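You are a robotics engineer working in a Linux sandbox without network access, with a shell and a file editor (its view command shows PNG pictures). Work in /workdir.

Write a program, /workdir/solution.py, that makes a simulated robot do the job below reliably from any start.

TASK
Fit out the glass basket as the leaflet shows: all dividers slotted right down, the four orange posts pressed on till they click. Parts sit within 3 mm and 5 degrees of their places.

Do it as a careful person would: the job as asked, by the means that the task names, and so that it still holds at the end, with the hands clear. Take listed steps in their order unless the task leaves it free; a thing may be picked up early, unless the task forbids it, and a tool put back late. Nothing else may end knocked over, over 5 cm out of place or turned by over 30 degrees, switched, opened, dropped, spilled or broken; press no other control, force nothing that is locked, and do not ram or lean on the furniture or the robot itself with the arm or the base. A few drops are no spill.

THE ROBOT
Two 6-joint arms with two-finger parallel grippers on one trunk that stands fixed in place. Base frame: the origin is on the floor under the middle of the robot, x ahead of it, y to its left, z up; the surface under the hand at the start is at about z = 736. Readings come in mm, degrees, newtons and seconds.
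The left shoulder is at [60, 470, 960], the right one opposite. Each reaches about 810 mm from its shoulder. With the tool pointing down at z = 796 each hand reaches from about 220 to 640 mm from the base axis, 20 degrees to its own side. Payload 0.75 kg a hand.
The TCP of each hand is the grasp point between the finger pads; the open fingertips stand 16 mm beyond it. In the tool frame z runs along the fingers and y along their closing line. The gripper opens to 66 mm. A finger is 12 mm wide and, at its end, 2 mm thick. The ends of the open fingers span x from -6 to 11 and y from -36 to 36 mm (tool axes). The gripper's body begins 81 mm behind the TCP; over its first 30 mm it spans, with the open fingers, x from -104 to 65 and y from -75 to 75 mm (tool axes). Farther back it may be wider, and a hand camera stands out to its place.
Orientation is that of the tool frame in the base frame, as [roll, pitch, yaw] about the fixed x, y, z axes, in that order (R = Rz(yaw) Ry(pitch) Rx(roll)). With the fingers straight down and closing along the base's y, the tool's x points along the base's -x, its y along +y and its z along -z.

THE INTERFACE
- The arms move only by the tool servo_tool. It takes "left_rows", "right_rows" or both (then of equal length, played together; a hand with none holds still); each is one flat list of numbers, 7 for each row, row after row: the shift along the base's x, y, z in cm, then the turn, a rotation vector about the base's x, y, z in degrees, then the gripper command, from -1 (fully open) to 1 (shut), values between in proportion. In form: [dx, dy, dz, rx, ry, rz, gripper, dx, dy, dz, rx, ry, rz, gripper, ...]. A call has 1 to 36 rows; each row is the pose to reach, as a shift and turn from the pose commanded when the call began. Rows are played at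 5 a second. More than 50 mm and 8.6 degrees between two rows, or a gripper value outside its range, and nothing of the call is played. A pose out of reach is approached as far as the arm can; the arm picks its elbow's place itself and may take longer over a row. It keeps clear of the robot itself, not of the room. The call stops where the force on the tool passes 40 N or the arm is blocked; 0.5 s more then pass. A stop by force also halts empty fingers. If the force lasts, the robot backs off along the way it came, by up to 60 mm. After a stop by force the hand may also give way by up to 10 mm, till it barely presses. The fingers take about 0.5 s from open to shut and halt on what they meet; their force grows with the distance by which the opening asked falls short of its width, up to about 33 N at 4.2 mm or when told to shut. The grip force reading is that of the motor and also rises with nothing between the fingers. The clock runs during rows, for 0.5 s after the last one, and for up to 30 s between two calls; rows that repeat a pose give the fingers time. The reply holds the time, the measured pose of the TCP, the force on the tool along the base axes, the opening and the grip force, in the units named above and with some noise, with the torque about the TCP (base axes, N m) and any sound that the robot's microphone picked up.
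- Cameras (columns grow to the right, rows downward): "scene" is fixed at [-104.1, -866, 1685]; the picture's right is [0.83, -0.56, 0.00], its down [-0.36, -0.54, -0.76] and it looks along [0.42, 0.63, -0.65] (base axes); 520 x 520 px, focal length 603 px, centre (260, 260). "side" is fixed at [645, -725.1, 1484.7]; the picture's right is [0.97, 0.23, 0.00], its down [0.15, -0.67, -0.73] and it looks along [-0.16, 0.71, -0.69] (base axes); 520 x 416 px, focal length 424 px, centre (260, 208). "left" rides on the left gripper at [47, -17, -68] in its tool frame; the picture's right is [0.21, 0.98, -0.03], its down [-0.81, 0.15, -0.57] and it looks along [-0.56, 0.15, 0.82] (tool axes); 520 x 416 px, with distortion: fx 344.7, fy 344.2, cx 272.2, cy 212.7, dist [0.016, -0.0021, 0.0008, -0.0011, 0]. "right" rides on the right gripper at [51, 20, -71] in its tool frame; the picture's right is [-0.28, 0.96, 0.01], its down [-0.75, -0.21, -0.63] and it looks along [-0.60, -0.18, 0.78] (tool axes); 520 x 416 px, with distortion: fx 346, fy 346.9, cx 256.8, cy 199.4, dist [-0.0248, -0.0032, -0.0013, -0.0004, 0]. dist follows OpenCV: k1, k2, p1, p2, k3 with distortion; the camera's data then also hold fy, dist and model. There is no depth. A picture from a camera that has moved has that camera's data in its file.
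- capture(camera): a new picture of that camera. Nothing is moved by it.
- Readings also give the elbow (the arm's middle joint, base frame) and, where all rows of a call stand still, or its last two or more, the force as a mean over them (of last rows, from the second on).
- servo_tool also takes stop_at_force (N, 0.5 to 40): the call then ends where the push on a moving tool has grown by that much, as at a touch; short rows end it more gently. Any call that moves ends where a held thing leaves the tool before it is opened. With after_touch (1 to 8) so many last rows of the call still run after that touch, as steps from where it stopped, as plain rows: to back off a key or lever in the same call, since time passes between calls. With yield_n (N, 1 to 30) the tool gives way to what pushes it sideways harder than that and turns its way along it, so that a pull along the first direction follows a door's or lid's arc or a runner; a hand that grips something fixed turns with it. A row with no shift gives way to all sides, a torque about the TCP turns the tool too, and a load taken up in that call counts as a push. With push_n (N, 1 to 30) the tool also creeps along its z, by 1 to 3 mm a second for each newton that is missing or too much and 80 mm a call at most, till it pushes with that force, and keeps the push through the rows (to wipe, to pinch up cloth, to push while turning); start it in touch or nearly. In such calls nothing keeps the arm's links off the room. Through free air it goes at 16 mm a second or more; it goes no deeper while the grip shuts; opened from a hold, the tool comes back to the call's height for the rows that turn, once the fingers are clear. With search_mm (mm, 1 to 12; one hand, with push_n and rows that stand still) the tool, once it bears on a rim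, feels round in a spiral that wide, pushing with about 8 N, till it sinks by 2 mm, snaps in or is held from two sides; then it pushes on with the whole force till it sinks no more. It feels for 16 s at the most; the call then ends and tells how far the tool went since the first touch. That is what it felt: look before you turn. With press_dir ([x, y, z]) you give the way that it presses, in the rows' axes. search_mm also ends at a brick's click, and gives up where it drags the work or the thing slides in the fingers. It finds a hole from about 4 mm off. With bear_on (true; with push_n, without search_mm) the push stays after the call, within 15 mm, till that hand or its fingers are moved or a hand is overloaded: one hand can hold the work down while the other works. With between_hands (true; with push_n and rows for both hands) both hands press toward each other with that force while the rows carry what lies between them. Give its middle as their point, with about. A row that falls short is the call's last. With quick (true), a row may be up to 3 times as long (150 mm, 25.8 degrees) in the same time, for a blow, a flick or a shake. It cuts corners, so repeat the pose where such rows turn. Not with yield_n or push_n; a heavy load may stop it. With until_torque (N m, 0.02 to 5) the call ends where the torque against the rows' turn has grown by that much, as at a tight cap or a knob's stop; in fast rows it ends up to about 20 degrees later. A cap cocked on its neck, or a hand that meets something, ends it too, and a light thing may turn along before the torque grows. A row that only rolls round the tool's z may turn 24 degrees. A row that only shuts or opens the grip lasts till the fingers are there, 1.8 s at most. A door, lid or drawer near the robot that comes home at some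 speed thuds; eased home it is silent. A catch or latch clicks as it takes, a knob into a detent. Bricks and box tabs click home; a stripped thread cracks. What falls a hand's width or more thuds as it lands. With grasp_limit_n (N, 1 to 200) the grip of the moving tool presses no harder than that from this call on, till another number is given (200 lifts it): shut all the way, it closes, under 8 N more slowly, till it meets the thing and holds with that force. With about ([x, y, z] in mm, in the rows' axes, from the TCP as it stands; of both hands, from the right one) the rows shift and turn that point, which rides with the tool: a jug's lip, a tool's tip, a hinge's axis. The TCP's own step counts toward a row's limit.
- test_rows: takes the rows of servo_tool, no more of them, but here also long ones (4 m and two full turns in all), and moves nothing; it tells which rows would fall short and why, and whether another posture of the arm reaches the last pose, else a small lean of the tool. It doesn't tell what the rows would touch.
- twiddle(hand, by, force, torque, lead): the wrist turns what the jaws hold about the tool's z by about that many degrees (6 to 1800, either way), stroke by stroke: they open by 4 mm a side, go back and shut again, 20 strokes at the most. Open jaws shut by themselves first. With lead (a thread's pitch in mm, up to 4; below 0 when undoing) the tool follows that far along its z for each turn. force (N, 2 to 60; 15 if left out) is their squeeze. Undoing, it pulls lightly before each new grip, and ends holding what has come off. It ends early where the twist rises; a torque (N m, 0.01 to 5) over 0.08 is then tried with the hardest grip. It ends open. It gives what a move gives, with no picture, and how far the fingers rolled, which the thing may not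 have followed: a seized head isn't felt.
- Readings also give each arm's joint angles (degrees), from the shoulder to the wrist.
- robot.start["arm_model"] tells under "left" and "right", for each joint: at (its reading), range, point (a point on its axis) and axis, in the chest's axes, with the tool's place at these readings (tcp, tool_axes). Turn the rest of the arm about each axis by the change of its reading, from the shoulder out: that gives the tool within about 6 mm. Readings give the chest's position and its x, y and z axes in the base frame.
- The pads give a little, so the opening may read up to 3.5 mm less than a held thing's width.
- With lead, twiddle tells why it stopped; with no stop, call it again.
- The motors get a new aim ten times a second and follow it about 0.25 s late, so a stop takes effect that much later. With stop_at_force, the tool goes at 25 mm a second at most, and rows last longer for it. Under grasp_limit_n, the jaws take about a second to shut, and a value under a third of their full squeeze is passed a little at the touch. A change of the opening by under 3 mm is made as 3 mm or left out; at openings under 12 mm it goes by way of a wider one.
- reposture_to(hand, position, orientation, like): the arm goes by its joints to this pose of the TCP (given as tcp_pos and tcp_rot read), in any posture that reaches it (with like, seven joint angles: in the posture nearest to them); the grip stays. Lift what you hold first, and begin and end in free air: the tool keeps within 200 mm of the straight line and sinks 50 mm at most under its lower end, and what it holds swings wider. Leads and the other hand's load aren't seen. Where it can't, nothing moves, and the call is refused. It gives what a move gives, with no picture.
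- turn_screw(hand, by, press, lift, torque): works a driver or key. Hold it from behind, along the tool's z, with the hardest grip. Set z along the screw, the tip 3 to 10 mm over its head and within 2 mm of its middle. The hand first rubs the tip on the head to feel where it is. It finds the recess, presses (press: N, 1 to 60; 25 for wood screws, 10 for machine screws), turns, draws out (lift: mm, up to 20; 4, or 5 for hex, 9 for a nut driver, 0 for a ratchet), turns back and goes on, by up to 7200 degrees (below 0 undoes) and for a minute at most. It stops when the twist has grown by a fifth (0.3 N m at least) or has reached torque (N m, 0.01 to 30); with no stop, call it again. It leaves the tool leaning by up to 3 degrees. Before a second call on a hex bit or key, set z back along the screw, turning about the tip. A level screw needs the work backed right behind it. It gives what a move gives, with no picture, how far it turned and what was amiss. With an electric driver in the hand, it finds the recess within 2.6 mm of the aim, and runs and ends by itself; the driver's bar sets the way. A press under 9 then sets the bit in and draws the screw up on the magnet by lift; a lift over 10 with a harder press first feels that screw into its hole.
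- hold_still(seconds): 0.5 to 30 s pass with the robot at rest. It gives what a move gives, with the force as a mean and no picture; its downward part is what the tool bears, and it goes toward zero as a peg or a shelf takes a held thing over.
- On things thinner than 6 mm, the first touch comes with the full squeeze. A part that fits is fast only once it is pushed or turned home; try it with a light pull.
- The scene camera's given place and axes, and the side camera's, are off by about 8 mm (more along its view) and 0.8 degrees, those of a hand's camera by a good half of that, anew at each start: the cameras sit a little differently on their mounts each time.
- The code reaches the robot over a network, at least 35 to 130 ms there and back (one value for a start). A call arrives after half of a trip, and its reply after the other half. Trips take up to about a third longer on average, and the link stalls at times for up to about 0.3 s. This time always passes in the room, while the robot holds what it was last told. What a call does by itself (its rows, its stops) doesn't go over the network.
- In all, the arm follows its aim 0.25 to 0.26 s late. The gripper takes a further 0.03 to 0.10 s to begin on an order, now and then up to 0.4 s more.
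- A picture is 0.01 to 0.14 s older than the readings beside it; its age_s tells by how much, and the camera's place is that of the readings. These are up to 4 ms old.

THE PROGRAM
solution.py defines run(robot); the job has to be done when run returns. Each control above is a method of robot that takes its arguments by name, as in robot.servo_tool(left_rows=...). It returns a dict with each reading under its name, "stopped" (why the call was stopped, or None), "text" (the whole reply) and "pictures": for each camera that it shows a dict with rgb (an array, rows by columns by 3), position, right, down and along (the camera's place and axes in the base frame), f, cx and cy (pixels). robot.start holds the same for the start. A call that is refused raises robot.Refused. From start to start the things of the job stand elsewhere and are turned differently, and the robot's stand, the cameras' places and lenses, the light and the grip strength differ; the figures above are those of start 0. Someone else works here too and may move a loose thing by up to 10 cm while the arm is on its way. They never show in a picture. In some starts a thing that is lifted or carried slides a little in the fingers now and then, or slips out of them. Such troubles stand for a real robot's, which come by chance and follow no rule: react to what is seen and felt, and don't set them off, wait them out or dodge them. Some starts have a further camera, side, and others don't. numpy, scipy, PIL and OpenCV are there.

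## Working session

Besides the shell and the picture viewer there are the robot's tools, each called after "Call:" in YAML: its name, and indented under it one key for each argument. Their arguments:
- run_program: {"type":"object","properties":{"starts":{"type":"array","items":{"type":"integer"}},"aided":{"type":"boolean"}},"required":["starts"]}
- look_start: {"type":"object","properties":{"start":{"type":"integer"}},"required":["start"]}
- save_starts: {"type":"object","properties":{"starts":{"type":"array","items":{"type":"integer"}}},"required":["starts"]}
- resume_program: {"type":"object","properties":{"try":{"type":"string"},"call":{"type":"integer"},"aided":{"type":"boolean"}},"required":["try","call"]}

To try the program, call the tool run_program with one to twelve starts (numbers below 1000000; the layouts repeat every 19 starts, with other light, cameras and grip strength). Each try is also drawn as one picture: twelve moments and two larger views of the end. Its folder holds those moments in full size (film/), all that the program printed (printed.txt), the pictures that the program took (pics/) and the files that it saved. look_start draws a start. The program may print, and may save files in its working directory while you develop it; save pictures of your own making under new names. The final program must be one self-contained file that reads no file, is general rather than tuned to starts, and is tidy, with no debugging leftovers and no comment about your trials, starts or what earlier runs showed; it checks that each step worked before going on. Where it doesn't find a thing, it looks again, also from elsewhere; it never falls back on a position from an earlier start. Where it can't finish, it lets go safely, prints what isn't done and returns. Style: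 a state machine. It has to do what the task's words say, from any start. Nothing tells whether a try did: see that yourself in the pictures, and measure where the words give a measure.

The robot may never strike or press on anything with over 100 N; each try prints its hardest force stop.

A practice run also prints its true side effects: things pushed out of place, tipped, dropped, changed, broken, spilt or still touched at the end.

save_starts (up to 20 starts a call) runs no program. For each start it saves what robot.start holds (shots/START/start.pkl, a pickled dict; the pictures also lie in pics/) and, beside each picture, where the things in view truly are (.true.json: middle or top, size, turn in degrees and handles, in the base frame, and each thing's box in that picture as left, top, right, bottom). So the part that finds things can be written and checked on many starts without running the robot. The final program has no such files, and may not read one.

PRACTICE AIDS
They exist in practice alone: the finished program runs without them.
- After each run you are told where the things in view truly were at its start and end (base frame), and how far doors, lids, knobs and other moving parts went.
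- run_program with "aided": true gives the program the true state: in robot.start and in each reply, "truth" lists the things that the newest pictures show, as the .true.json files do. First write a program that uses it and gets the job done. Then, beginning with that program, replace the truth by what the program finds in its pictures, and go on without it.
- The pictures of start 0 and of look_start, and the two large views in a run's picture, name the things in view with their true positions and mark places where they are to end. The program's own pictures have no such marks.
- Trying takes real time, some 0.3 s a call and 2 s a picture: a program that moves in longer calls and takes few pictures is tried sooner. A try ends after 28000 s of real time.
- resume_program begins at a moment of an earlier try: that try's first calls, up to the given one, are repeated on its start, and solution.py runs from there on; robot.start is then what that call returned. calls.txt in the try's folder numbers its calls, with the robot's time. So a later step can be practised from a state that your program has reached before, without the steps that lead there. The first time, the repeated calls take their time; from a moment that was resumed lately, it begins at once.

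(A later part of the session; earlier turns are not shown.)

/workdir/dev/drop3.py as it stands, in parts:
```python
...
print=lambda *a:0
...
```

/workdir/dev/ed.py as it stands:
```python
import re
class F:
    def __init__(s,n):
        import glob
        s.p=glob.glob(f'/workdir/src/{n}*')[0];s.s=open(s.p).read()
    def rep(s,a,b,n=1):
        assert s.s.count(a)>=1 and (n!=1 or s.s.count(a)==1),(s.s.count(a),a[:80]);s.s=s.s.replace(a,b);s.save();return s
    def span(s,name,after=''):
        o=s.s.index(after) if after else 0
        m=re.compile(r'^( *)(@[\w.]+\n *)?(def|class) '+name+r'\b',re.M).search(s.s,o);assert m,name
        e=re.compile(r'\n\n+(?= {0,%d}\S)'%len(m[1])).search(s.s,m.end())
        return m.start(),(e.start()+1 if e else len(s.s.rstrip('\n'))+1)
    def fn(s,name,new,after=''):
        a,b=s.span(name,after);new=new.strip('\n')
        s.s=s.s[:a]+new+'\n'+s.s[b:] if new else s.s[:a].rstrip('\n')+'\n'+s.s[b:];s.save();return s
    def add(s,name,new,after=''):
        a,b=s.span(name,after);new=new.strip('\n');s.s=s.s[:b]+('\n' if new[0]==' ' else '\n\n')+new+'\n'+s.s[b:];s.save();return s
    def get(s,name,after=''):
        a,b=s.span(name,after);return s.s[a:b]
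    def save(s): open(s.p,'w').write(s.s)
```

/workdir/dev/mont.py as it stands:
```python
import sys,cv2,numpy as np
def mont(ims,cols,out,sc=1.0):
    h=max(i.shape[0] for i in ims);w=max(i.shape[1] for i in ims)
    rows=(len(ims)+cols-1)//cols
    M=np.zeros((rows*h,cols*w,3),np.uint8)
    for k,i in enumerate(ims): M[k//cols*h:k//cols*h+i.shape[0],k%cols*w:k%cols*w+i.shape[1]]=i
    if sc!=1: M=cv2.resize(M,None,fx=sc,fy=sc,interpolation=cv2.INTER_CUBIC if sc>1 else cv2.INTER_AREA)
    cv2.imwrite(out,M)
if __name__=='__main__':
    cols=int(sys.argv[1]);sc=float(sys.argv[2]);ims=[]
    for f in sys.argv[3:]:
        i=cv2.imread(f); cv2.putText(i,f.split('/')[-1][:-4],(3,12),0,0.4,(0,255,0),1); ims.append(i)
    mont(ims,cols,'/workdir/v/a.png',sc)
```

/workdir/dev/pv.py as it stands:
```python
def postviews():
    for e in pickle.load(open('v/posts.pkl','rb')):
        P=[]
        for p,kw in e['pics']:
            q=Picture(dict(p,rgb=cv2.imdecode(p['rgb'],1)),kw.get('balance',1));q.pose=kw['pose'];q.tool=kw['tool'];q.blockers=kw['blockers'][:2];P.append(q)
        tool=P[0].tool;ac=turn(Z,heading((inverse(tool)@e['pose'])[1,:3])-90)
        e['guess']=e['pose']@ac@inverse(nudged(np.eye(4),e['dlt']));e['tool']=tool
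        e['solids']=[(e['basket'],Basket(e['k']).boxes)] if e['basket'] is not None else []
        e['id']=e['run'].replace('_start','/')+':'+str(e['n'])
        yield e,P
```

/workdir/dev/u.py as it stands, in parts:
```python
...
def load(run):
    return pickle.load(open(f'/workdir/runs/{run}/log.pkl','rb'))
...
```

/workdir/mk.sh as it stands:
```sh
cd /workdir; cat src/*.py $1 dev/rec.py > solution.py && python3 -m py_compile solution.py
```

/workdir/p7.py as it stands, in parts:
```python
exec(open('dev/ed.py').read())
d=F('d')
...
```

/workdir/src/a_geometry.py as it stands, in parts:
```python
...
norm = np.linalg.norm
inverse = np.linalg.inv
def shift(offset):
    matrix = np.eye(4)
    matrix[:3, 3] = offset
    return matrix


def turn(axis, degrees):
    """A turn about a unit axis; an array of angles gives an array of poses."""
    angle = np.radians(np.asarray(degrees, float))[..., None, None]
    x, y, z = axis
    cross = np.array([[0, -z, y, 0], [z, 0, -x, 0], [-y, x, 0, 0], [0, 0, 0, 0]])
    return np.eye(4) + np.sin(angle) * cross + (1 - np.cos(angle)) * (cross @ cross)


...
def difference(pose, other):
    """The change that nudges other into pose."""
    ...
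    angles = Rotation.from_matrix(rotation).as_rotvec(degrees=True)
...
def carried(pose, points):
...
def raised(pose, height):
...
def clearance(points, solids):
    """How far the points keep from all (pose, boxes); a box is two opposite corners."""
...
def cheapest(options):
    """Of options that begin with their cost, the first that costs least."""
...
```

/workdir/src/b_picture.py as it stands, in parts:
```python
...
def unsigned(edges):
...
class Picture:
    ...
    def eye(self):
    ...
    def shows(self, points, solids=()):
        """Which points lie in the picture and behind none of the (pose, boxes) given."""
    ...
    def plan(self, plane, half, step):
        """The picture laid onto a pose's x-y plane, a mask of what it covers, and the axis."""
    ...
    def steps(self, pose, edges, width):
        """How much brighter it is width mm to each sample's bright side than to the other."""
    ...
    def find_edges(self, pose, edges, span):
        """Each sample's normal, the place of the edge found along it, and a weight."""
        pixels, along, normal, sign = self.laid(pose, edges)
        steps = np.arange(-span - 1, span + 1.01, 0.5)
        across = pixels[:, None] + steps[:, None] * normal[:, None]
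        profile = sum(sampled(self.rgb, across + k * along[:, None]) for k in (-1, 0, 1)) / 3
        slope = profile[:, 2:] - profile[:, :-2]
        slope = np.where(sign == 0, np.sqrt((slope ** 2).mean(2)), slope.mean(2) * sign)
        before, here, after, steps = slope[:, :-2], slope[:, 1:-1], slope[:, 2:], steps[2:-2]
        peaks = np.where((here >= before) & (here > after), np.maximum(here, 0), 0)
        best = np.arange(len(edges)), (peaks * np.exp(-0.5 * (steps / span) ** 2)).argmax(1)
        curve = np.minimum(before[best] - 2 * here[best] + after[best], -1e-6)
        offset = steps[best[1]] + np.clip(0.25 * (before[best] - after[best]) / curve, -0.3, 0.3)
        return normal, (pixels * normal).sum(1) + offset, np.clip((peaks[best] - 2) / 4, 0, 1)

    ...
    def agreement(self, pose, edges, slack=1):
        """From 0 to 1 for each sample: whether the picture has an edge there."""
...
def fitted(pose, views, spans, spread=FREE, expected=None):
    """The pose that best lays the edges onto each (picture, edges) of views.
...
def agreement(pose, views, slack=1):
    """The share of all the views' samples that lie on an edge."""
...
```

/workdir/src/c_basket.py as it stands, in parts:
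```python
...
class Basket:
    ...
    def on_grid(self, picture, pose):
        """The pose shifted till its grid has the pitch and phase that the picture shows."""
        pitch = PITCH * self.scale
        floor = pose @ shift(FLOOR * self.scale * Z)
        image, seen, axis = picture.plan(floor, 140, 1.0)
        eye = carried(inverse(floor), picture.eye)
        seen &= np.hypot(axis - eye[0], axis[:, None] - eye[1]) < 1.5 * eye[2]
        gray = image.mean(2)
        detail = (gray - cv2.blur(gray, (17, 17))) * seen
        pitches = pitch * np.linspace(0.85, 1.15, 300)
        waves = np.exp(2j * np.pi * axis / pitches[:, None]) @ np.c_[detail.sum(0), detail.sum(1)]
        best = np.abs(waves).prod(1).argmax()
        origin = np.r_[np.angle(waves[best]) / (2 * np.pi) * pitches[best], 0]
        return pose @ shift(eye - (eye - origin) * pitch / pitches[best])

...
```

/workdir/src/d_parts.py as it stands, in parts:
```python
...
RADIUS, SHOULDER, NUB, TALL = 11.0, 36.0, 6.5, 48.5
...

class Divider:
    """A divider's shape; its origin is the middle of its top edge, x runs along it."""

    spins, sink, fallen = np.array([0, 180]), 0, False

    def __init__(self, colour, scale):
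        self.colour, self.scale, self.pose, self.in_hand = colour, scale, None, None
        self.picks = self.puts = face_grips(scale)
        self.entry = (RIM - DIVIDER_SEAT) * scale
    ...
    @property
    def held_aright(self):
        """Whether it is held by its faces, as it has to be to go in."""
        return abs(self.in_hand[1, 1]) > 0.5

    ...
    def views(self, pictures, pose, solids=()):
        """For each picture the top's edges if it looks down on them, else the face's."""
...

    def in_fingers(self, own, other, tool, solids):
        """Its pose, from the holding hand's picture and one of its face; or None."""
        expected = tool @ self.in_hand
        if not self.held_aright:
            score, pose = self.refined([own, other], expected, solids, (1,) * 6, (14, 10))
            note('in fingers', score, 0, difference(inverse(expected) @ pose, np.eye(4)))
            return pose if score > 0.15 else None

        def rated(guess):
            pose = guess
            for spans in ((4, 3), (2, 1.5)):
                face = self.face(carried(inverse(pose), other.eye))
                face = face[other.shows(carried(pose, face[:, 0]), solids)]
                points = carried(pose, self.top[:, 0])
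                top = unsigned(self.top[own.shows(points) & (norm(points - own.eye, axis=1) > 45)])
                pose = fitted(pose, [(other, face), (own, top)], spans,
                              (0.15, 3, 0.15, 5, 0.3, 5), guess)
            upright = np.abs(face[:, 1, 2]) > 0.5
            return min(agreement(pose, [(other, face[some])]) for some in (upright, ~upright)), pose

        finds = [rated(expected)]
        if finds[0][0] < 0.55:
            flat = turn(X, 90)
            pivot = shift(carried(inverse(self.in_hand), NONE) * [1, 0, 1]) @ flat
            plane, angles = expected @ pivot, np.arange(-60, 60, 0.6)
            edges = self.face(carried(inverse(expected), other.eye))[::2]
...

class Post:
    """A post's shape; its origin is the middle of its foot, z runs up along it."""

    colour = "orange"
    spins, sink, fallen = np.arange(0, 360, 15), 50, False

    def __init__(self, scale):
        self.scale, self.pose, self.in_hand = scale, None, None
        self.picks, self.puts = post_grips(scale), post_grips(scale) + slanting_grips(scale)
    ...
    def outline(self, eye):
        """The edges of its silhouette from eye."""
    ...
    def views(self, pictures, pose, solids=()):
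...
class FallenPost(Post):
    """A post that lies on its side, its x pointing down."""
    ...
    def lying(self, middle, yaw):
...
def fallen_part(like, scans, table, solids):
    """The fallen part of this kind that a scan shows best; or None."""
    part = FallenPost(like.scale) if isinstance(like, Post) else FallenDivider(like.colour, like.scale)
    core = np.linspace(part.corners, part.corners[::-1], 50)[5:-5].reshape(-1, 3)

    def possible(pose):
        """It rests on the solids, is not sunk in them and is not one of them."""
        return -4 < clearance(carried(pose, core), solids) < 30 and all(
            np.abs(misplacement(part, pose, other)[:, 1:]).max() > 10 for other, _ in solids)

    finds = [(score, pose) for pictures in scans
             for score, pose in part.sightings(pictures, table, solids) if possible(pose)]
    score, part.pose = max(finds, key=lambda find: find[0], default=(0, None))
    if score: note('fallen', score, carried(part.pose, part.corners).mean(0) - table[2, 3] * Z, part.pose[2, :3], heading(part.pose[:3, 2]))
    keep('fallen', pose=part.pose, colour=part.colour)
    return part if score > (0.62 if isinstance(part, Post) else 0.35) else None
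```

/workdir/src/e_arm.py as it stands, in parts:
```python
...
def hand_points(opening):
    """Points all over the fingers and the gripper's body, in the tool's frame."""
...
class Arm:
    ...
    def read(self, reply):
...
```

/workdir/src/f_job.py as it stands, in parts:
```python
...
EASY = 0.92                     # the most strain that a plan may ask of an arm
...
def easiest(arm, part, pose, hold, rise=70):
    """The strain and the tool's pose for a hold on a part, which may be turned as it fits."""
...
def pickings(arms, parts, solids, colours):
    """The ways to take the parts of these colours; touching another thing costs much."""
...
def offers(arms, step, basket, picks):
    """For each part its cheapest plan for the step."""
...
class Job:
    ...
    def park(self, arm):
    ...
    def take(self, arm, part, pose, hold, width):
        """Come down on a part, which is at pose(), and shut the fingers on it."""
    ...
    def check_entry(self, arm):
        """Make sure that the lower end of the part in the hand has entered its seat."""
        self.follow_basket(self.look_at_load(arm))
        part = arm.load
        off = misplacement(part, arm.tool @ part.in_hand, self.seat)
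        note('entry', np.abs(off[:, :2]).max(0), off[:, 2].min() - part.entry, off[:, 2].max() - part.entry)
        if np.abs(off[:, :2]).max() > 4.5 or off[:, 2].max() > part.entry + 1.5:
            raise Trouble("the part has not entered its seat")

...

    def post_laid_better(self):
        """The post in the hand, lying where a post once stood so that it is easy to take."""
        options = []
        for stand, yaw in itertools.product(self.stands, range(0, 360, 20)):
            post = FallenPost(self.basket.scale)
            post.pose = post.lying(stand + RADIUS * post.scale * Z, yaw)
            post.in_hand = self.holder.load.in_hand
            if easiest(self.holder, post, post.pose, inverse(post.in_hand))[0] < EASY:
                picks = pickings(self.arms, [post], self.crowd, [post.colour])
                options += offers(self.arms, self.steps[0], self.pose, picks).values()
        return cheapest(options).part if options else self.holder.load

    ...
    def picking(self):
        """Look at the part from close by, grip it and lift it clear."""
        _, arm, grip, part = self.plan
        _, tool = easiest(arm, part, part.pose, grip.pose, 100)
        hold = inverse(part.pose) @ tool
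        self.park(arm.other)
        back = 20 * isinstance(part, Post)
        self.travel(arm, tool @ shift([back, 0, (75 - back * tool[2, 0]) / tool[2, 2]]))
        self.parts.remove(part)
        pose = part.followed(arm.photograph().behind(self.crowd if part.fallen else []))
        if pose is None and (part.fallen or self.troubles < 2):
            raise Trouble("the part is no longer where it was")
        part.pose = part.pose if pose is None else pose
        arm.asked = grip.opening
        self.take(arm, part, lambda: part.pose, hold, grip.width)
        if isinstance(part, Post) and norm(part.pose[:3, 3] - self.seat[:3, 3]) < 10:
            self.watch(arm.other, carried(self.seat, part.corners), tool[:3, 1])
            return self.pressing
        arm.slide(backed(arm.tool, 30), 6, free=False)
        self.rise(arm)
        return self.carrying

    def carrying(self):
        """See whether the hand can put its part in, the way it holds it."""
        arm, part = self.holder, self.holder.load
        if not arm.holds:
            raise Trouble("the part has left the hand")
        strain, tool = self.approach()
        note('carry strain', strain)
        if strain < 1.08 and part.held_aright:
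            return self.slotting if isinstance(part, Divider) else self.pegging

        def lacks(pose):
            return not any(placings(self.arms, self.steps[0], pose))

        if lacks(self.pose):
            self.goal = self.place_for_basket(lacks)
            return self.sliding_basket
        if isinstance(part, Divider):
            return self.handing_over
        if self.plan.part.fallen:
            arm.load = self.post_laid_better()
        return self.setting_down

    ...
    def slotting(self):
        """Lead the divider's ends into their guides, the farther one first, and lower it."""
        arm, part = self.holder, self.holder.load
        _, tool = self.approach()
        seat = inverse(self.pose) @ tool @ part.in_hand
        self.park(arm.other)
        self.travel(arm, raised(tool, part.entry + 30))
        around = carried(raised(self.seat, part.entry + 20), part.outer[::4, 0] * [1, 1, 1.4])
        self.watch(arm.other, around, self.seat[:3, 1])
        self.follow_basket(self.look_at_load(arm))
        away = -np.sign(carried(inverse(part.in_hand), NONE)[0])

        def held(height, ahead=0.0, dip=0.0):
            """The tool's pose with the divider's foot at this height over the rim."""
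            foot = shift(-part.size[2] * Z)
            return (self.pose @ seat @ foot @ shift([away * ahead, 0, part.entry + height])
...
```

```bash
cd /workdir && cat > t32.py <<'E'
exec(open('dev/u.py').read());exec(open('dev/pv.py').read())
def refined(self, pictures, guess, spread, solids, rounds):
    pose = guess
    for spans in rounds:
        pose = fitted(pose, self.views(pictures, pose, solids), spans, spread, guess)
    for spans in ((5,3),(2,1.5)):
        tinted = self.views(pictures, pose, solids)
        plain = [(picture, unsigned(edges)) for picture, (_, edges) in zip(pictures, tinted)]
        pose = fitted(pose, plain, spans, spread, guess)
    ag=[agreement(pose,[v],s) for v,s in zip(plain,(2,1))]
    st=[(picture.steps(pose, edges, 2.5) > 12).sum() / (len(edges) + 3) for picture, edges in tinted]
    return pose,ag,st,[len(v[1]) for v in plain]
R=[]
for i,(e,P) in enumerate(postviews()):
    if i%2!=int(sys.argv[1]): continue
    part=Post(e['k']);g=e['guess'];sp=(0.2,3,1e-3,3,0.5,3);pv=shift(24*e['k']*Z);C=((14,10),(7,5))
    H=[(0,())]+[(a,C) for a in range(-100,101,20)]
    res=[(a,len(r),*refined(part,P,g@pv@turn(Y,a)@inverse(pv),sp,e['solids'],r)) for a,r in H]
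    R.append((e['id'],g,res))
pickle.dump(R,open(f'/tmp/t32_{sys.argv[1]}.pkl','wb'))
E
time (python3 t32.py 0 & python3 t32.py 1; wait)
cat > t33.py <<'E'
exec(open('dev/u.py').read())
R=sorted(pickle.load(open('/tmp/t32_0.pkl','rb'))+pickle.load(open('/tmp/t32_1.pkl','rb')),key=lambda r:r[0]);M=[]
for id,g,res in R:
    pv=shift(24*Z)
    rows=[(np.mean(ag),a,n,ag,st,cnt,difference(inverse(g@pv)@p@pv,np.eye(4))) for a,n,p,ag,st,cnt in res]
    b=max(rows,key=lambda r:r[0]);far=[r for r in rows if abs(r[6][1]-b[6][1])>8 or norm(r[6][3:]-b[6][3:])>2.5];s=max(far,key=lambda r:r[0])
    M.append((b[0],b[0]-s[0]))
    if abs(b[6][1])>4 or b[0]-s[0]<0.1 or b[0]<0.62 or norm(b[6][3:])>4: print(f'{id:12s} best {b[0]:.2f} a{b[1]} c{b[2]}',np.array(b[3]),np.array(b[4]),b[5],b[6][[1,3,5]].round(1),f'| 2nd {s[0]:.2f}',s[6][[1,3,5]].round(1))
print(np.percentile(M,[0,2,5,10,50],axis=0))
E
python3 t33.py
```

```text
015/28:342   best 0.75 a0 c2 [0.74 0.76] [0.91 0.88] [29, 21] [2.5 0.3 0.3] | 2nd 0.73 [14.4  3.5 -0.9]
015/28:346   best 0.68 a0 c2 [0.72 0.64] [0.91 0.83] [29, 15] [ 3.   1.6 -2.1] | 2nd 0.63 [-17.8  -6.3  -0.5]
015/36:390   best 0.71 a0 c0 [0.73 0.7 ] [0.93 0.88] [39, 22] [ 2.3 -0.9  1.3] | 2nd 0.64 [20.4  4.5 -1.6]
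015/36:394   best 0.68 a0 c0 [0.77 0.58] [0.92 0.87] [35, 20] [-1.5  0.5 -0.5] | 2nd 0.67 [-17.   -4.6  -0.6]
016/100:304  best 0.63 a0 c0 [0.68 0.58] [0.89 0.9 ] [33, 28] [-0.4  1.4  0.3] | 2nd 0.53 [-9.7 -1.4  0.7]
016/100:310  best 0.62 a0 c0 [0.7  0.54] [0.91 0.89] [32, 25] [ 3.7  1.  -0.6] | 2nd 0.52 [16.3  4.1 -1.1]
016/100:389  best 0.80 a0 c0 [0.82 0.78] [0.91 0.86] [32, 18] [ 2.6 -0.8  1.1] | 2nd 0.72 [15.5  3.3 -0.5]
016/102:356  best 0.77 a0 c2 [0.78 0.75] [0.85 0.88] [24, 22] [-4.6 -0.1 -1.3] | 2nd 0.65 [-12.8  -2.7  -1.5]
016/104:350  best 0.79 a0 c2 [0.81 0.77] [0.88 0.87] [22, 20] [-4.4 -0.8 -0.4] | 2nd 0.53 [-14.8  -3.8  -1.5]
016/105:443  best 0.74 a0 c2 [0.76 0.71] [0.91 0.9 ] [41, 27] [-0.9 -1.1  0.6] | 2nd 0.68 [-10.8  -3.2  -0.4]
016/105:447  best 0.76 a-20 c2 [0.76 0.76] [0.9  0.89] [39, 25] [-10.   -1.3  -1. ] | 2nd 0.73 [-1.7  0.7 -0.4]
016/105:451  best 0.77 a-20 c2 [0.76 0.77] [0.9  0.89] [39, 24] [-9.8 -2.2 -0.6] | 2nd 0.71 [-1.4  0.1 -0.3]
016/106:384  best 0.78 a0 c2 [0.75 0.8 ] [0.91 0.89] [30, 25] [4.5 0.5 0.6] | 2nd 0.68 [16.4  3.5 -0.5]
016/107:392  best 0.82 a0 c2 [0.88 0.77] [0.89 0.91] [24, 43] [6. 1. 0.] | 2nd 0.54 [-15.4  -4.1  -1. ]
016/108:379  best 0.59 a0 c2 [0.67 0.52] [0.91 0.89] [41, 24] [ 0.2 -1.7  1.3] | 2nd 0.55 [-12.9  -5.6   1. ]
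016/108:411  best 0.79 a20 c2 [0.85 0.72] [0.91 0.84] [30, 16] [15.   2.   0.2] | 2nd 0.73 [ 4.8 -0.7  1.2]
016/109:321  best 0.60 a0 c2 [0.79 0.41] [0.9  0.85] [36, 23] [ 0.2 -1.3  0.8] | 2nd 0.50 [-58.2  -7.6  -1.7]
016/109:416  best 0.74 a0 c2 [0.63 0.85] [0.9  0.93] [26, 43] [ 0.1 -0.1  0.3] | 2nd 0.68 [-8.3 -2.1 -0.3]
016/110:417  best 0.75 a0 c0 [0.67 0.83] [0.91 0.9 ] [32, 28] [-2.8  0.4 -0.3] | 2nd 0.69 [-10.5  -2.2  -0.3]
016/110:421  best 0.74 a0 c0 [0.68 0.8 ] [0.91 0.9 ] [32, 28] [-2.9 -0.9  0.6] | 2nd 0.70 [-10.9  -3.6   0.5]
017/12:709   best 0.75 a0 c0 [0.78 0.71] [0.91 0.88] [30, 21] [4.5 0.5 0.6] | 2nd 0.70 [15.5  3.6 -0.8]
017/14:1384  best 0.80 a0 c0 [0.78 0.82] [0.92 0.93] [33, 40] [6.5 1.2 0.2] | 2nd 0.51 [-7.7 -2.  -0.1]
017/7:814    best 0.78 a20 c2 [0.79 0.76] [0.92 0.91] [33, 30] [15.1  3.4 -0.8] | 2nd 0.73 [ 6.5  1.5 -0. ]
018/16:758   best 0.67 a0 c2 [0.66 0.68] [0.87 0.9 ] [20, 27] [-1.5 -0.6  1. ] | 2nd 0.59 [-17.6  -4.5  -0.2]
019/15:789   best 0.85 a0 c2 [0.82 0.87] [0.86 0.91] [26, 30] [4.  0.3 0.7] | 2nd 0.65 [14.5  3.   0.4]
019/15:793   best 0.77 a0 c2 [0.79 0.75] [0.89 0.9 ] [24, 26] [-3.   0.9  0.1] | 2nd 0.71 [-13.2  -2.1  -0.8]
019/4:804    best 0.66 a0 c0 [0.59 0.72] [0.93 0.88] [42, 23] [-1.  -0.9  0.5] | 2nd 0.56 [-15.7  -6.8   2.9]
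019/4:809    best 0.69 a0 c2 [0.79 0.58] [0.84 0.86] [42, 18] [ 1.7 -1.2  1.2] | 2nd 0.60 [13.4  1.8  0.1]
019/4:832    best 0.68 a0 c0 [0.75 0.62] [0.91 0.87] [41, 27] [-1.4 -0.8  1. ] | 2nd 0.61 [16.1  4.1 -0.8]
020/12:485   best 0.64 a-80 c2 [0.58 0.7 ] [0.93 0.95] [40, 54] [-86.5   5.3 -13.4] | 2nd 0.46 [ 97.1  14.  -14.1]
020/12:490   best 0.68 a-80 c2 [0.69 0.68] [0.92 0.95] [47, 55] [-76.1   7.9 -16.9] | 2nd 0.63 [105.2  18.1 -19.5]
020/12:509   best 0.77 a-80 c2 [0.7  0.83] [0.94 0.94] [47, 51] [-73.4   8.7 -20.3] | 2nd 0.68 [104.5  18.9 -23.3]
020/12:521   best 0.48 a-40 c2 [0.47 0.5 ] [0.67 0.86] [48, 18] [-32.8  -8.1  -1.7] | 2nd 0.47 [-21.3  -6.2   1.8]
020/12:540   best 0.73 a-60 c2 [0.88 0.58] [0.89 0.95] [25, 53] [-59.9   4.7 -20.9] | 2nd 0.51 [-20.8  -7.6   0.2]
020/12:552   best 0.71 a-60 c2 [0.86 0.57] [0.89 0.94] [25, 50] [-59.3   4.5 -20.5] | 2nd 0.54 [-20.2  -7.8   1. ]
020/12:571   best 0.66 a-60 c2 [0.54 0.77] [0.88 0.95] [23, 52] [-59.1   6.3 -21.7] | 2nd 0.57 [-1.7 -0.2 -0.6]
020/12:583   best 0.71 a-60 c2 [0.81 0.6 ] [0.89 0.94] [24, 51] [-59.9   4.5 -20.3] | 2nd 0.61 [-4.8 -2.3  0.9]
020/12:602   best 0.75 a-60 c2 [0.88 0.62] [0.89 0.94] [24, 49] [-60.1   4.6 -20.5] | 2nd 0.51 [-20.2  -7.3   0.3]
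020/12:614   best 0.53 a0 c2 [0.56 0.49] [0.71 0.74] [31, 16] [-5.6 -4.6  3.3] | 2nd 0.52 [-19.4  -7.9   1.5]
020/2:677    best 0.74 a0 c0 [0.78 0.7 ] [0.89 0.65] [32, 28] [-0.  -1.2  0. ] | 2nd 0.64 [15.4  1.8 -0.3]
020/2:682    best 0.79 a0 c2 [0.78 0.81] [0.89 0.93] [32, 40] [ 0.5 -4.6  5.1] | 2nd 0.65 [-0.4 -2.8  3. ]
020/2:686    best 0.66 a100 c2 [0.7  0.62] [0.89 0.56] [25, 6] [107.   -3.9   0.9] | 2nd 0.44 [84.  -4.7  8. ]
020/2:705    best 0.71 a-60 c2 [0.76 0.65] [0.89 0.89] [25, 25] [-64.3  -8.8  -4.6] | 2nd 0.65 [111.4   1.9  -8. ]
020/2:710    best 0.51 a-40 c2 [0.53 0.5 ] [0.42 0.72] [52, 15] [-38.5 -10.3  -2.5] | 2nd 0.49 [-0.1  0.6 -0.1]
020/2:746    best 0.52 a80 c2 [0.49 0.55] [0.75 0.38] [41, 21] [ 86.3  12.5 -14.2] | 2nd 0.39 [-19.4  -1.3  -8. ]
020/2:788    best 0.33 a0 c2 [0.36 0.29] [0.63 0.31] [32, 10] [3.9 4.5 7.3] | 2nd 0.30 [-22.3  -4.2   8.1]
020/5:531    best 0.77 a0 c2 [0.81 0.74] [0.9 0.9] [28, 27] [ 2.4  0.2 -0.1] | 2nd 0.70 [15.5  3.8 -0.7]
[[0.33 0.  ]
 [0.59 0.03]
 [0.64 0.05]
 [0.68 0.09]
 [0.78 0.19]]
real	0m42.222s
user	1m22.707s
sys	0m0.874s
```

```bash
cd /workdir && cat > /tmp/e.py <<'E'
exec(open('dev/ed.py').read())
d=F('d')
d.fn('refined','''
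    def refined(self, pictures, guess, spread, solids=(), rough=((14, 10), (7, 5), (3,))):
        """The pose near guess that fits best, and how well its colour fits each picture."""
        pose = guess
        for spans in rough:
            pose = fitted(pose, self.tinted_views(pictures, pose, solids), spans, spread, guess)
        spans = (3, 2, 1.5) if rough else (5, 3, 2, 1.5)
        pose = fitted(pose, self.views(pictures, pose, solids), spans, spread, guess)
        return pose, [(picture.steps(pose, edges, 2.5) > 12).sum() / (len(edges) + 3)
                      for picture, edges in self.tinted_views(pictures, pose, solids)]
''','class Post')
d.fn('views','''
    def tinted_views(self, pictures, pose, solids):
        outlines = [self.outline(carried(inverse(pose), picture.eye)) for picture in pictures]
        return [(picture.orange, edges[picture.shows(carried(pose, edges[:, 0]), solids)])
                for picture, edges in zip(pictures, outlines)]

    def views(self, pictures, pose, solids):
        tinted = self.tinted_views(pictures, pose, solids)
        return [(picture, unsigned(edges)) for picture, (_, edges) in zip(pictures, tinted)]
''','class Post')
d.fn('in_fingers','''
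    def in_fingers(self, own, other, tool, solids):
        """Its pose, from the holding hand's picture and the other hand's; or None."""
        expected, pivot = tool @ self.in_hand, shift(TALL / 2 * self.scale * Z)

        def rated(angle, **how):
            guess = expected @ pivot @ turn(Y, angle) @ inverse(pivot)
            pose, scores = self.refined([own, other], guess, (0.2, 1.5 + abs(angle) / 10, 1e-3,
                                                              3, 0.5, 3), solids, **how)
            scores += [agreement(pose, [view], slack)
                       for view, slack in zip(self.views([own, other], pose, solids), (2, 1))]
            return np.mean(scores) - 0.06 * bool(angle), pose

        finds = [rated(0, rough=()), *map(rated, range(-90, 91, 15))]
        score, pose = max(finds, key=lambda find: find[0])
        note('in fingers', score, 1, difference(inverse(expected) @ pose, np.eye(4)))
        return pose if score > 0.6 else None
''','class Post')
f=F('f')
f.rep('''        hold = inverse(part.pose) @ tool
        self.park(arm.other)
''','''        part.pose = tool @ inverse(grip.pose)
        self.park(arm.other)
''')
f.rep("self.take(arm, part, lambda: part.pose, hold, grip.width)","self.take(arm, part, lambda: part.pose, grip.pose, grip.width)")
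f.fn('post_laid_better','''
    def post_put_aside(self):
        """The post in the hand, standing or lying where a post once stood, easy to take."""
        arm, scale, options = self.holder, self.basket.scale, []
        free = [stand for stand in self.stands if clearance([stand + 20 * Z], self.crowd) > 15]
        for stand, yaw in itertools.product(free, [None, *range(0, 360, 20)]):
            post = Post(scale) if yaw is None else FallenPost(scale)
            post.pose = post.lying(stand + RADIUS * scale * Z, yaw) if post.fallen else shift(stand)
            post.in_hand = arm.load.in_hand
            strain, tool = easiest(arm, post, post.pose, inverse(post.in_hand))
            if strain < EASY and clearance(carried(tool, hand_points(30)), self.crowd) > 0:
                picks = pickings(self.arms, [post], self.crowd, [post.colour])
                options += [(plan.cost + post.fallen, post) for plan
                            in offers(self.arms, self.steps[0], self.pose, picks).values()]
        return cheapest(options)[1] if options else arm.load
''')
f.rep('''        if self.plan.part.fallen:
            arm.load = self.post_laid_better()
''','''        arm.load = self.post_put_aside()
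''')
f.rep('''        if np.abs(off[:, :2]).max() > 4.5 or off[:, 2].max() > part.entry + 1.5:
''','''        if not part.has_entered(np.abs(off[:, :2]).max(), part.entry - off[:, 2].max()):
''')
d.add('held_aright','''
    @staticmethod
    def has_entered(aside, depth):
        return aside < 4.5 and depth > -1.5
''','class Divider')
d.add('held_aright','''
    @staticmethod
    def has_entered(aside, depth):
        return aside < min(4.5, 2.2 + depth)
''','class Post')
f.rep('''raised(tool, part.entry + 30))
        around = carried(raised(self.seat, part.entry + 20), part.outer[::4, 0] * [1, 1, 1.4])''','''raised(tool, part.entry + 45))
        around = carried(raised(self.seat, part.entry + 35), part.outer[::4, 0] * [1, 1, 1.6])''')
E
python3 /tmp/e.py
cat > t34.py <<'E'
exec(open('dev/u.py').read());exec(open('dev/pv.py').read())
def note(t,s,_,d):
    if s<0.76 or abs(d[1])>4 or norm(d[3:]-e['dlt'][3:])>1.2: print(e['id'],f'{s:.2f}',d[[1,3,4,5]].round(1),e['dlt'][[1,3,4,5]].round(1))
for i,(e,P) in enumerate(postviews()):
    if i%2!=int(sys.argv[1]): continue
    part=Post(e['k']);part.in_hand=inverse(e['tool'])@e['guess'];part.in_fingers(*P,e['tool'],e['solids'])
E
time (python3 t34.py 0 > /tmp/a.txt & python3 t34.py 1 > /tmp/b.txt; wait); sort /tmp/a.txt /tmp/b.txt
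python3 - <<'E'
import glob,re,numpy as np
R=[]
for f in sorted(glob.glob('/workdir/runs/01[3-9]*/notes.txt')):
    post=0
    for l in open(f):
        if '====' in l: post='post' in l
        if post and '] entry' in l:
            v=[float(x) for x in re.findall(r'-?\d+\.\d*',l)]
            if max(v[:2])>min(4.5,2.2-v[3])-1.2: print(f[14:-10],l.strip())
E
```

```text
015/24:369 0.72 [ 0.3 -0.3  0.4 -0.1] [ 0.1 -0.4  0.4 -0.1]
015/24:375 0.75 [ 0.6 -0.3  0.1  0. ] [ 0.7 -0.3  0.1  0. ]
015/28:346 0.76 [-0.1  0.2  0.2 -1.3] [ 0.3  0.3  0.2 -0.2]
016/100:310 0.74 [ 1.7 -0.5 -0.1 -0.2] [ 1.   0.4 -0.1 -1.2]
016/107:392 0.81 [ 8.1 -2.1  0.   0.4] [ 3.  -0.9 -0.1  0.1]
016/108:379 0.76 [ 0.2 -1.2  0.   0.7] [ 0.1 -1.7 -0.1  1.3]
016/108:411 0.79 [14.1 -4.  -0.2  1. ] [ 0.6 -1.9 -0.2  1.3]
016/108:415 0.76 [-0.9  1.1  0.4  0.6] [-0.6  1.1  0.4  0.5]
016/109:321 0.73 [ 0.1 -1.4 -0.1  0.8] [ 0.1 -1.4 -0.1  0.8]
017/7:814 0.80 [12.7 -2.4  0.4  0.1] [ 0.7 -1.2  0.1  1. ]
019/4:804 0.79 [-0.2 -0.7  0.3  0.5] [-0.9 -0.6  0.4  1.7]
019/4:809 0.76 [ 0.6 -1.8  0.3  1.2] [ 1.  -0.7  0.1  0. ]
020/12:485 0.73 [-87.1  29.4  -0.    9.3] [-0.3 -4.2  0.1  3.1]
020/12:490 0.77 [-75.5  32.1  -0.3   1. ] [-0.2  0.1  0.2  3.3]
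020/12:509 0.79 [-73.2  31.5  -0.6  -3.1] [-0.2 -0.8  0.1  1. ]
020/12:521 0.59 [0.  1.2 0.  2. ] [-0.1  2.1  0.2  1.2]
020/12:540 0.77 [-59.9  25.5  -0.9  -9. ] [-0.6  0.1  0.3 -0.4]
020/12:552 0.76 [-59.2  25.3  -1.1  -8.9] [-0.1  0.2  0.  -0.2]
020/12:571 0.71 [119.6  -5.7  -1.2   9.4] [-0.2  0.4 -0.  -0.4]
020/12:583 0.66 [-0.5 -0.6  0.   0.7] [-0.3 -0.3 -0.   0.5]
020/12:602 0.77 [-60.2  25.5  -1.   -8.4] [-0.3 -0.4  0.   0.3]
020/12:614 0.73 [120.4  -5.5  -1.2   9.5] [-0.2 -0.5 -0.2  0.6]
020/2:677 0.75 [-0.  -1.2 -0.2  0. ] [-0.6  3.9 -1.6 -5.2]
020/2:686 0.56 [ 88.6 -29.   -0.1  31. ] [-1.6 -6.1 -1.   8.2]
020/2:705 0.73 [-65.5  13.    1.    9.6] [-0.7 -8.8 -0.6  9.5]
020/2:710 0.63 [111.3 -11.5   1.7  15.8] [ 0.1 -3.5  0.5  4.6]
020/2:746 0.52 [113.6 -12.    1.4  13.9] [-0.3 -2.3  0.3  0.5]
020/2:788 0.51 [-76.5  33.8   0.5   7.7] [ 0.3  3.3 -0.6  6.2]
018_start16 [754] entry [0.77 1.63] -0.38 -0.28
018_start16 [758] entry [3.16 2.71] -1.10 -0.62
018_start16 [762] entry [2.27 3.37] 1.61 2.19
real	1m0.393s
user	1m58.907s
sys	0m0.887s
```

```bash
cd /workdir && cat > /tmp/e.py <<'E'
exec(open('dev/ed.py').read())
d=F('d')
d.fn('in_fingers','''
    def in_fingers(self, own, other, tool, solids):
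        """Its pose, from the holding hand's picture and the other hand's; or None."""
        expected, pivot = tool @ self.in_hand, shift(TALL / 2 * self.scale * Z)

        def rated(angle, **how):
            guess = expected @ pivot @ turn(Y, angle) @ inverse(pivot)
            spread = (0.2, 1.5 + abs(angle) / 10, 1e-3, 3, 0.5, 3)
            pose, scores = self.refined([own, other], guess, spread, solids, **how)
            scores += [agreement(pose, [view], slack)
                       for view, slack in zip(self.views([own, other], pose, solids), (2, 1))]
            return np.mean(scores) - norm(difference(pose, expected)[:3]) / 1000, pose

        finds = [rated(0, rough=()), rated(0)]
        if best(finds)[0] < 0.71:
            finds += map(rated, range(-105, 106, 14))
        score, pose = best(finds)
        note('in fingers', score, len(finds), difference(inverse(expected) @ pose, np.eye(4)))
        return pose if score > 0.58 else None
''','class Post')
d.rep('''        score, pose = max(finds, key=lambda find: find[0])
''','''        score, pose = best(finds)
''')
d.rep('''max(finds, key=lambda find: find[0], default=(0, None))''','''best(finds)''')
a=F('a')
a.add('cheapest','''
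def best(finds):
    """Of pairs of a score and a pose, the one with the highest score."""
    return max(finds, key=lambda find: find[0], default=(0, None))
''')
b=F('b')
b.rep('''        best = np.arange(len(edges)), (peaks * np.exp(-0.5 * (steps / span) ** 2)).argmax(1)
        curve = np.minimum(before[best] - 2 * here[best] + after[best], -1e-6)
        offset = steps[best[1]] + np.clip(0.25 * (before[best] - after[best]) / curve, -0.3, 0.3)
        return normal, (pixels * normal).sum(1) + offset, np.clip((peaks[best] - 2) / 4, 0, 1)''','''        top = np.arange(len(edges)), (peaks * np.exp(-0.5 * (steps / span) ** 2)).argmax(1)
        curve = np.minimum(before[top] - 2 * here[top] + after[top], -1e-6)
        offset = steps[top[1]] + np.clip(0.25 * (before[top] - after[top]) / curve, -0.3, 0.3)
        return normal, (pixels * normal).sum(1) + offset, np.clip((peaks[top] - 2) / 4, 0, 1)''')
c=F('c')
c.rep('''        best = np.abs(waves).prod(1).argmax()
        origin = np.r_[np.angle(waves[best]) / (2 * np.pi) * pitches[best], 0]
        return pose @ shift(eye - (eye - origin) * pitch / pitches[best])''','''        peak = np.abs(waves).prod(1).argmax()
        origin = np.r_[np.angle(waves[peak]) / (2 * np.pi) * pitches[peak], 0]
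        return pose @ shift(eye - (eye - origin) * pitch / pitches[peak])''')
E
python3 /tmp/e.py; grep -n '\bbest\b' src/*.py | cut -c1-110; (python3 t34.py 0 > /tmp/a.txt & python3 t34.py 1 > /tmp/b.txt; wait); sort /tmp/a.txt /tmp/b.txt | grep -v '^01'; sh mk.sh; cat smoke.py | head -50; time python3 -u smoke.py 016_start102 | tail -5; grep -c TROUBLE /tmp/notes.txt
```

```text
src/a_geometry.py:96:def best(finds):
src/b_picture.py:181:    """The pose that best lays the edges onto each (picture, edges) of views.
src/b_picture.py:210:    """The poses at which the scores of Picture.matches peak, the best first."""
src/d_parts.py:229:        score, pose = best(finds)
src/d_parts.py:370:        """The pose near guess that fits best, and how well its colour fits each picture.""
src/d_parts.py:400:        if best(finds)[0] < 0.71:
src/d_parts.py:402:        score, pose = best(finds)
src/d_parts.py:468:    """The fallen part of this kind that a scan shows best; or None."""
src/d_parts.py:479:    score, part.pose = best(finds)
020/12:485 0.71 [-87.2  29.4  -0.    9.3] [-0.3 -4.2  0.1  3.1]
020/12:490 0.76 [-75.4  32.1  -0.3   1. ] [-0.2  0.1  0.2  3.3]
020/12:509 0.78 [-72.8  31.4  -0.5  -3.3] [-0.2 -0.8  0.1  1. ]
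020/12:521 0.66 [-9.5  2.7  0.1  1.9] [-0.1  2.1  0.2  1.2]
020/12:540 0.69 [-62.1  25.5  -1.   -7.3] [-0.6  0.1  0.3 -0.4]
020/12:552 0.76 [-59.3  25.1  -1.1  -8.7] [-0.1  0.2  0.  -0.2]
020/12:571 0.67 [-8.8  1.  -0.2  0.2] [-0.2  0.4 -0.  -0.4]
020/12:583 0.67 [-8.8  0.4 -0.3  1.2] [-0.3 -0.3 -0.   0.5]
020/12:602 0.78 [-60.3  25.6  -1.   -8.5] [-0.3 -0.4  0.   0.3]
020/12:614 0.67 [120.3  -5.8  -1.3   9.7] [-0.2 -0.5 -0.2  0.6]
020/2:677 0.75 [-0.  -1.2 -0.2  0. ] [-0.6  3.9 -1.6 -5.2]
020/2:686 0.61 [112.7 -26.6   0.   32.2] [-1.6 -6.1 -1.   8.2]
020/2:705 0.72 [-65.8  13.1   1.    9.8] [-0.7 -8.8 -0.6  9.5]
020/2:710 0.61 [ 4.9 -4.3  0.5  5.1] [ 0.1 -3.5  0.5  4.6]
020/2:746 0.49 [107.4 -10.6   1.3  11.4] [-0.3 -2.3  0.3  0.5]
020/2:788 0.45 [ 0.3  3.2 -0.6  6.3] [ 0.3  3.3 -0.6  6.2]
# replay a logged run against solution.py till the calls differ: python3 smoke.py RUN
import pickle,sys,cv2,os,traceback
st,L,K=pickle.load(open(f'/workdir/runs/{sys.argv[1]}/log.pkl','rb'))
class End(BaseException): pass
class R:
    start=st;n=0
    class Refused(Exception): pass
    def __getattr__(s,name):
        def f(**kw):
            if R.n>=len(L) or L[R.n][0]!=name or set(kw)!=set(L[R.n][1]) or kw.get('camera')!=L[R.n][1].get('camera'): print('replayed',R.n,'of',len(L));os._exit(0)
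            d=dict(L[R.n][2]);R.n+=1;d['pictures']={c:dict(p,rgb=cv2.imdecode(p['rgb'],1)) for c,p in d['pictures'].items()};return d
        return f
g={};exec(compile(open('/workdir/solution.py').read(),'solution.py','exec'),g);os.chdir('/tmp');g['run'](R())
0
real	0m29.266s
user	0m34.930s
sys	0m0.352s
```

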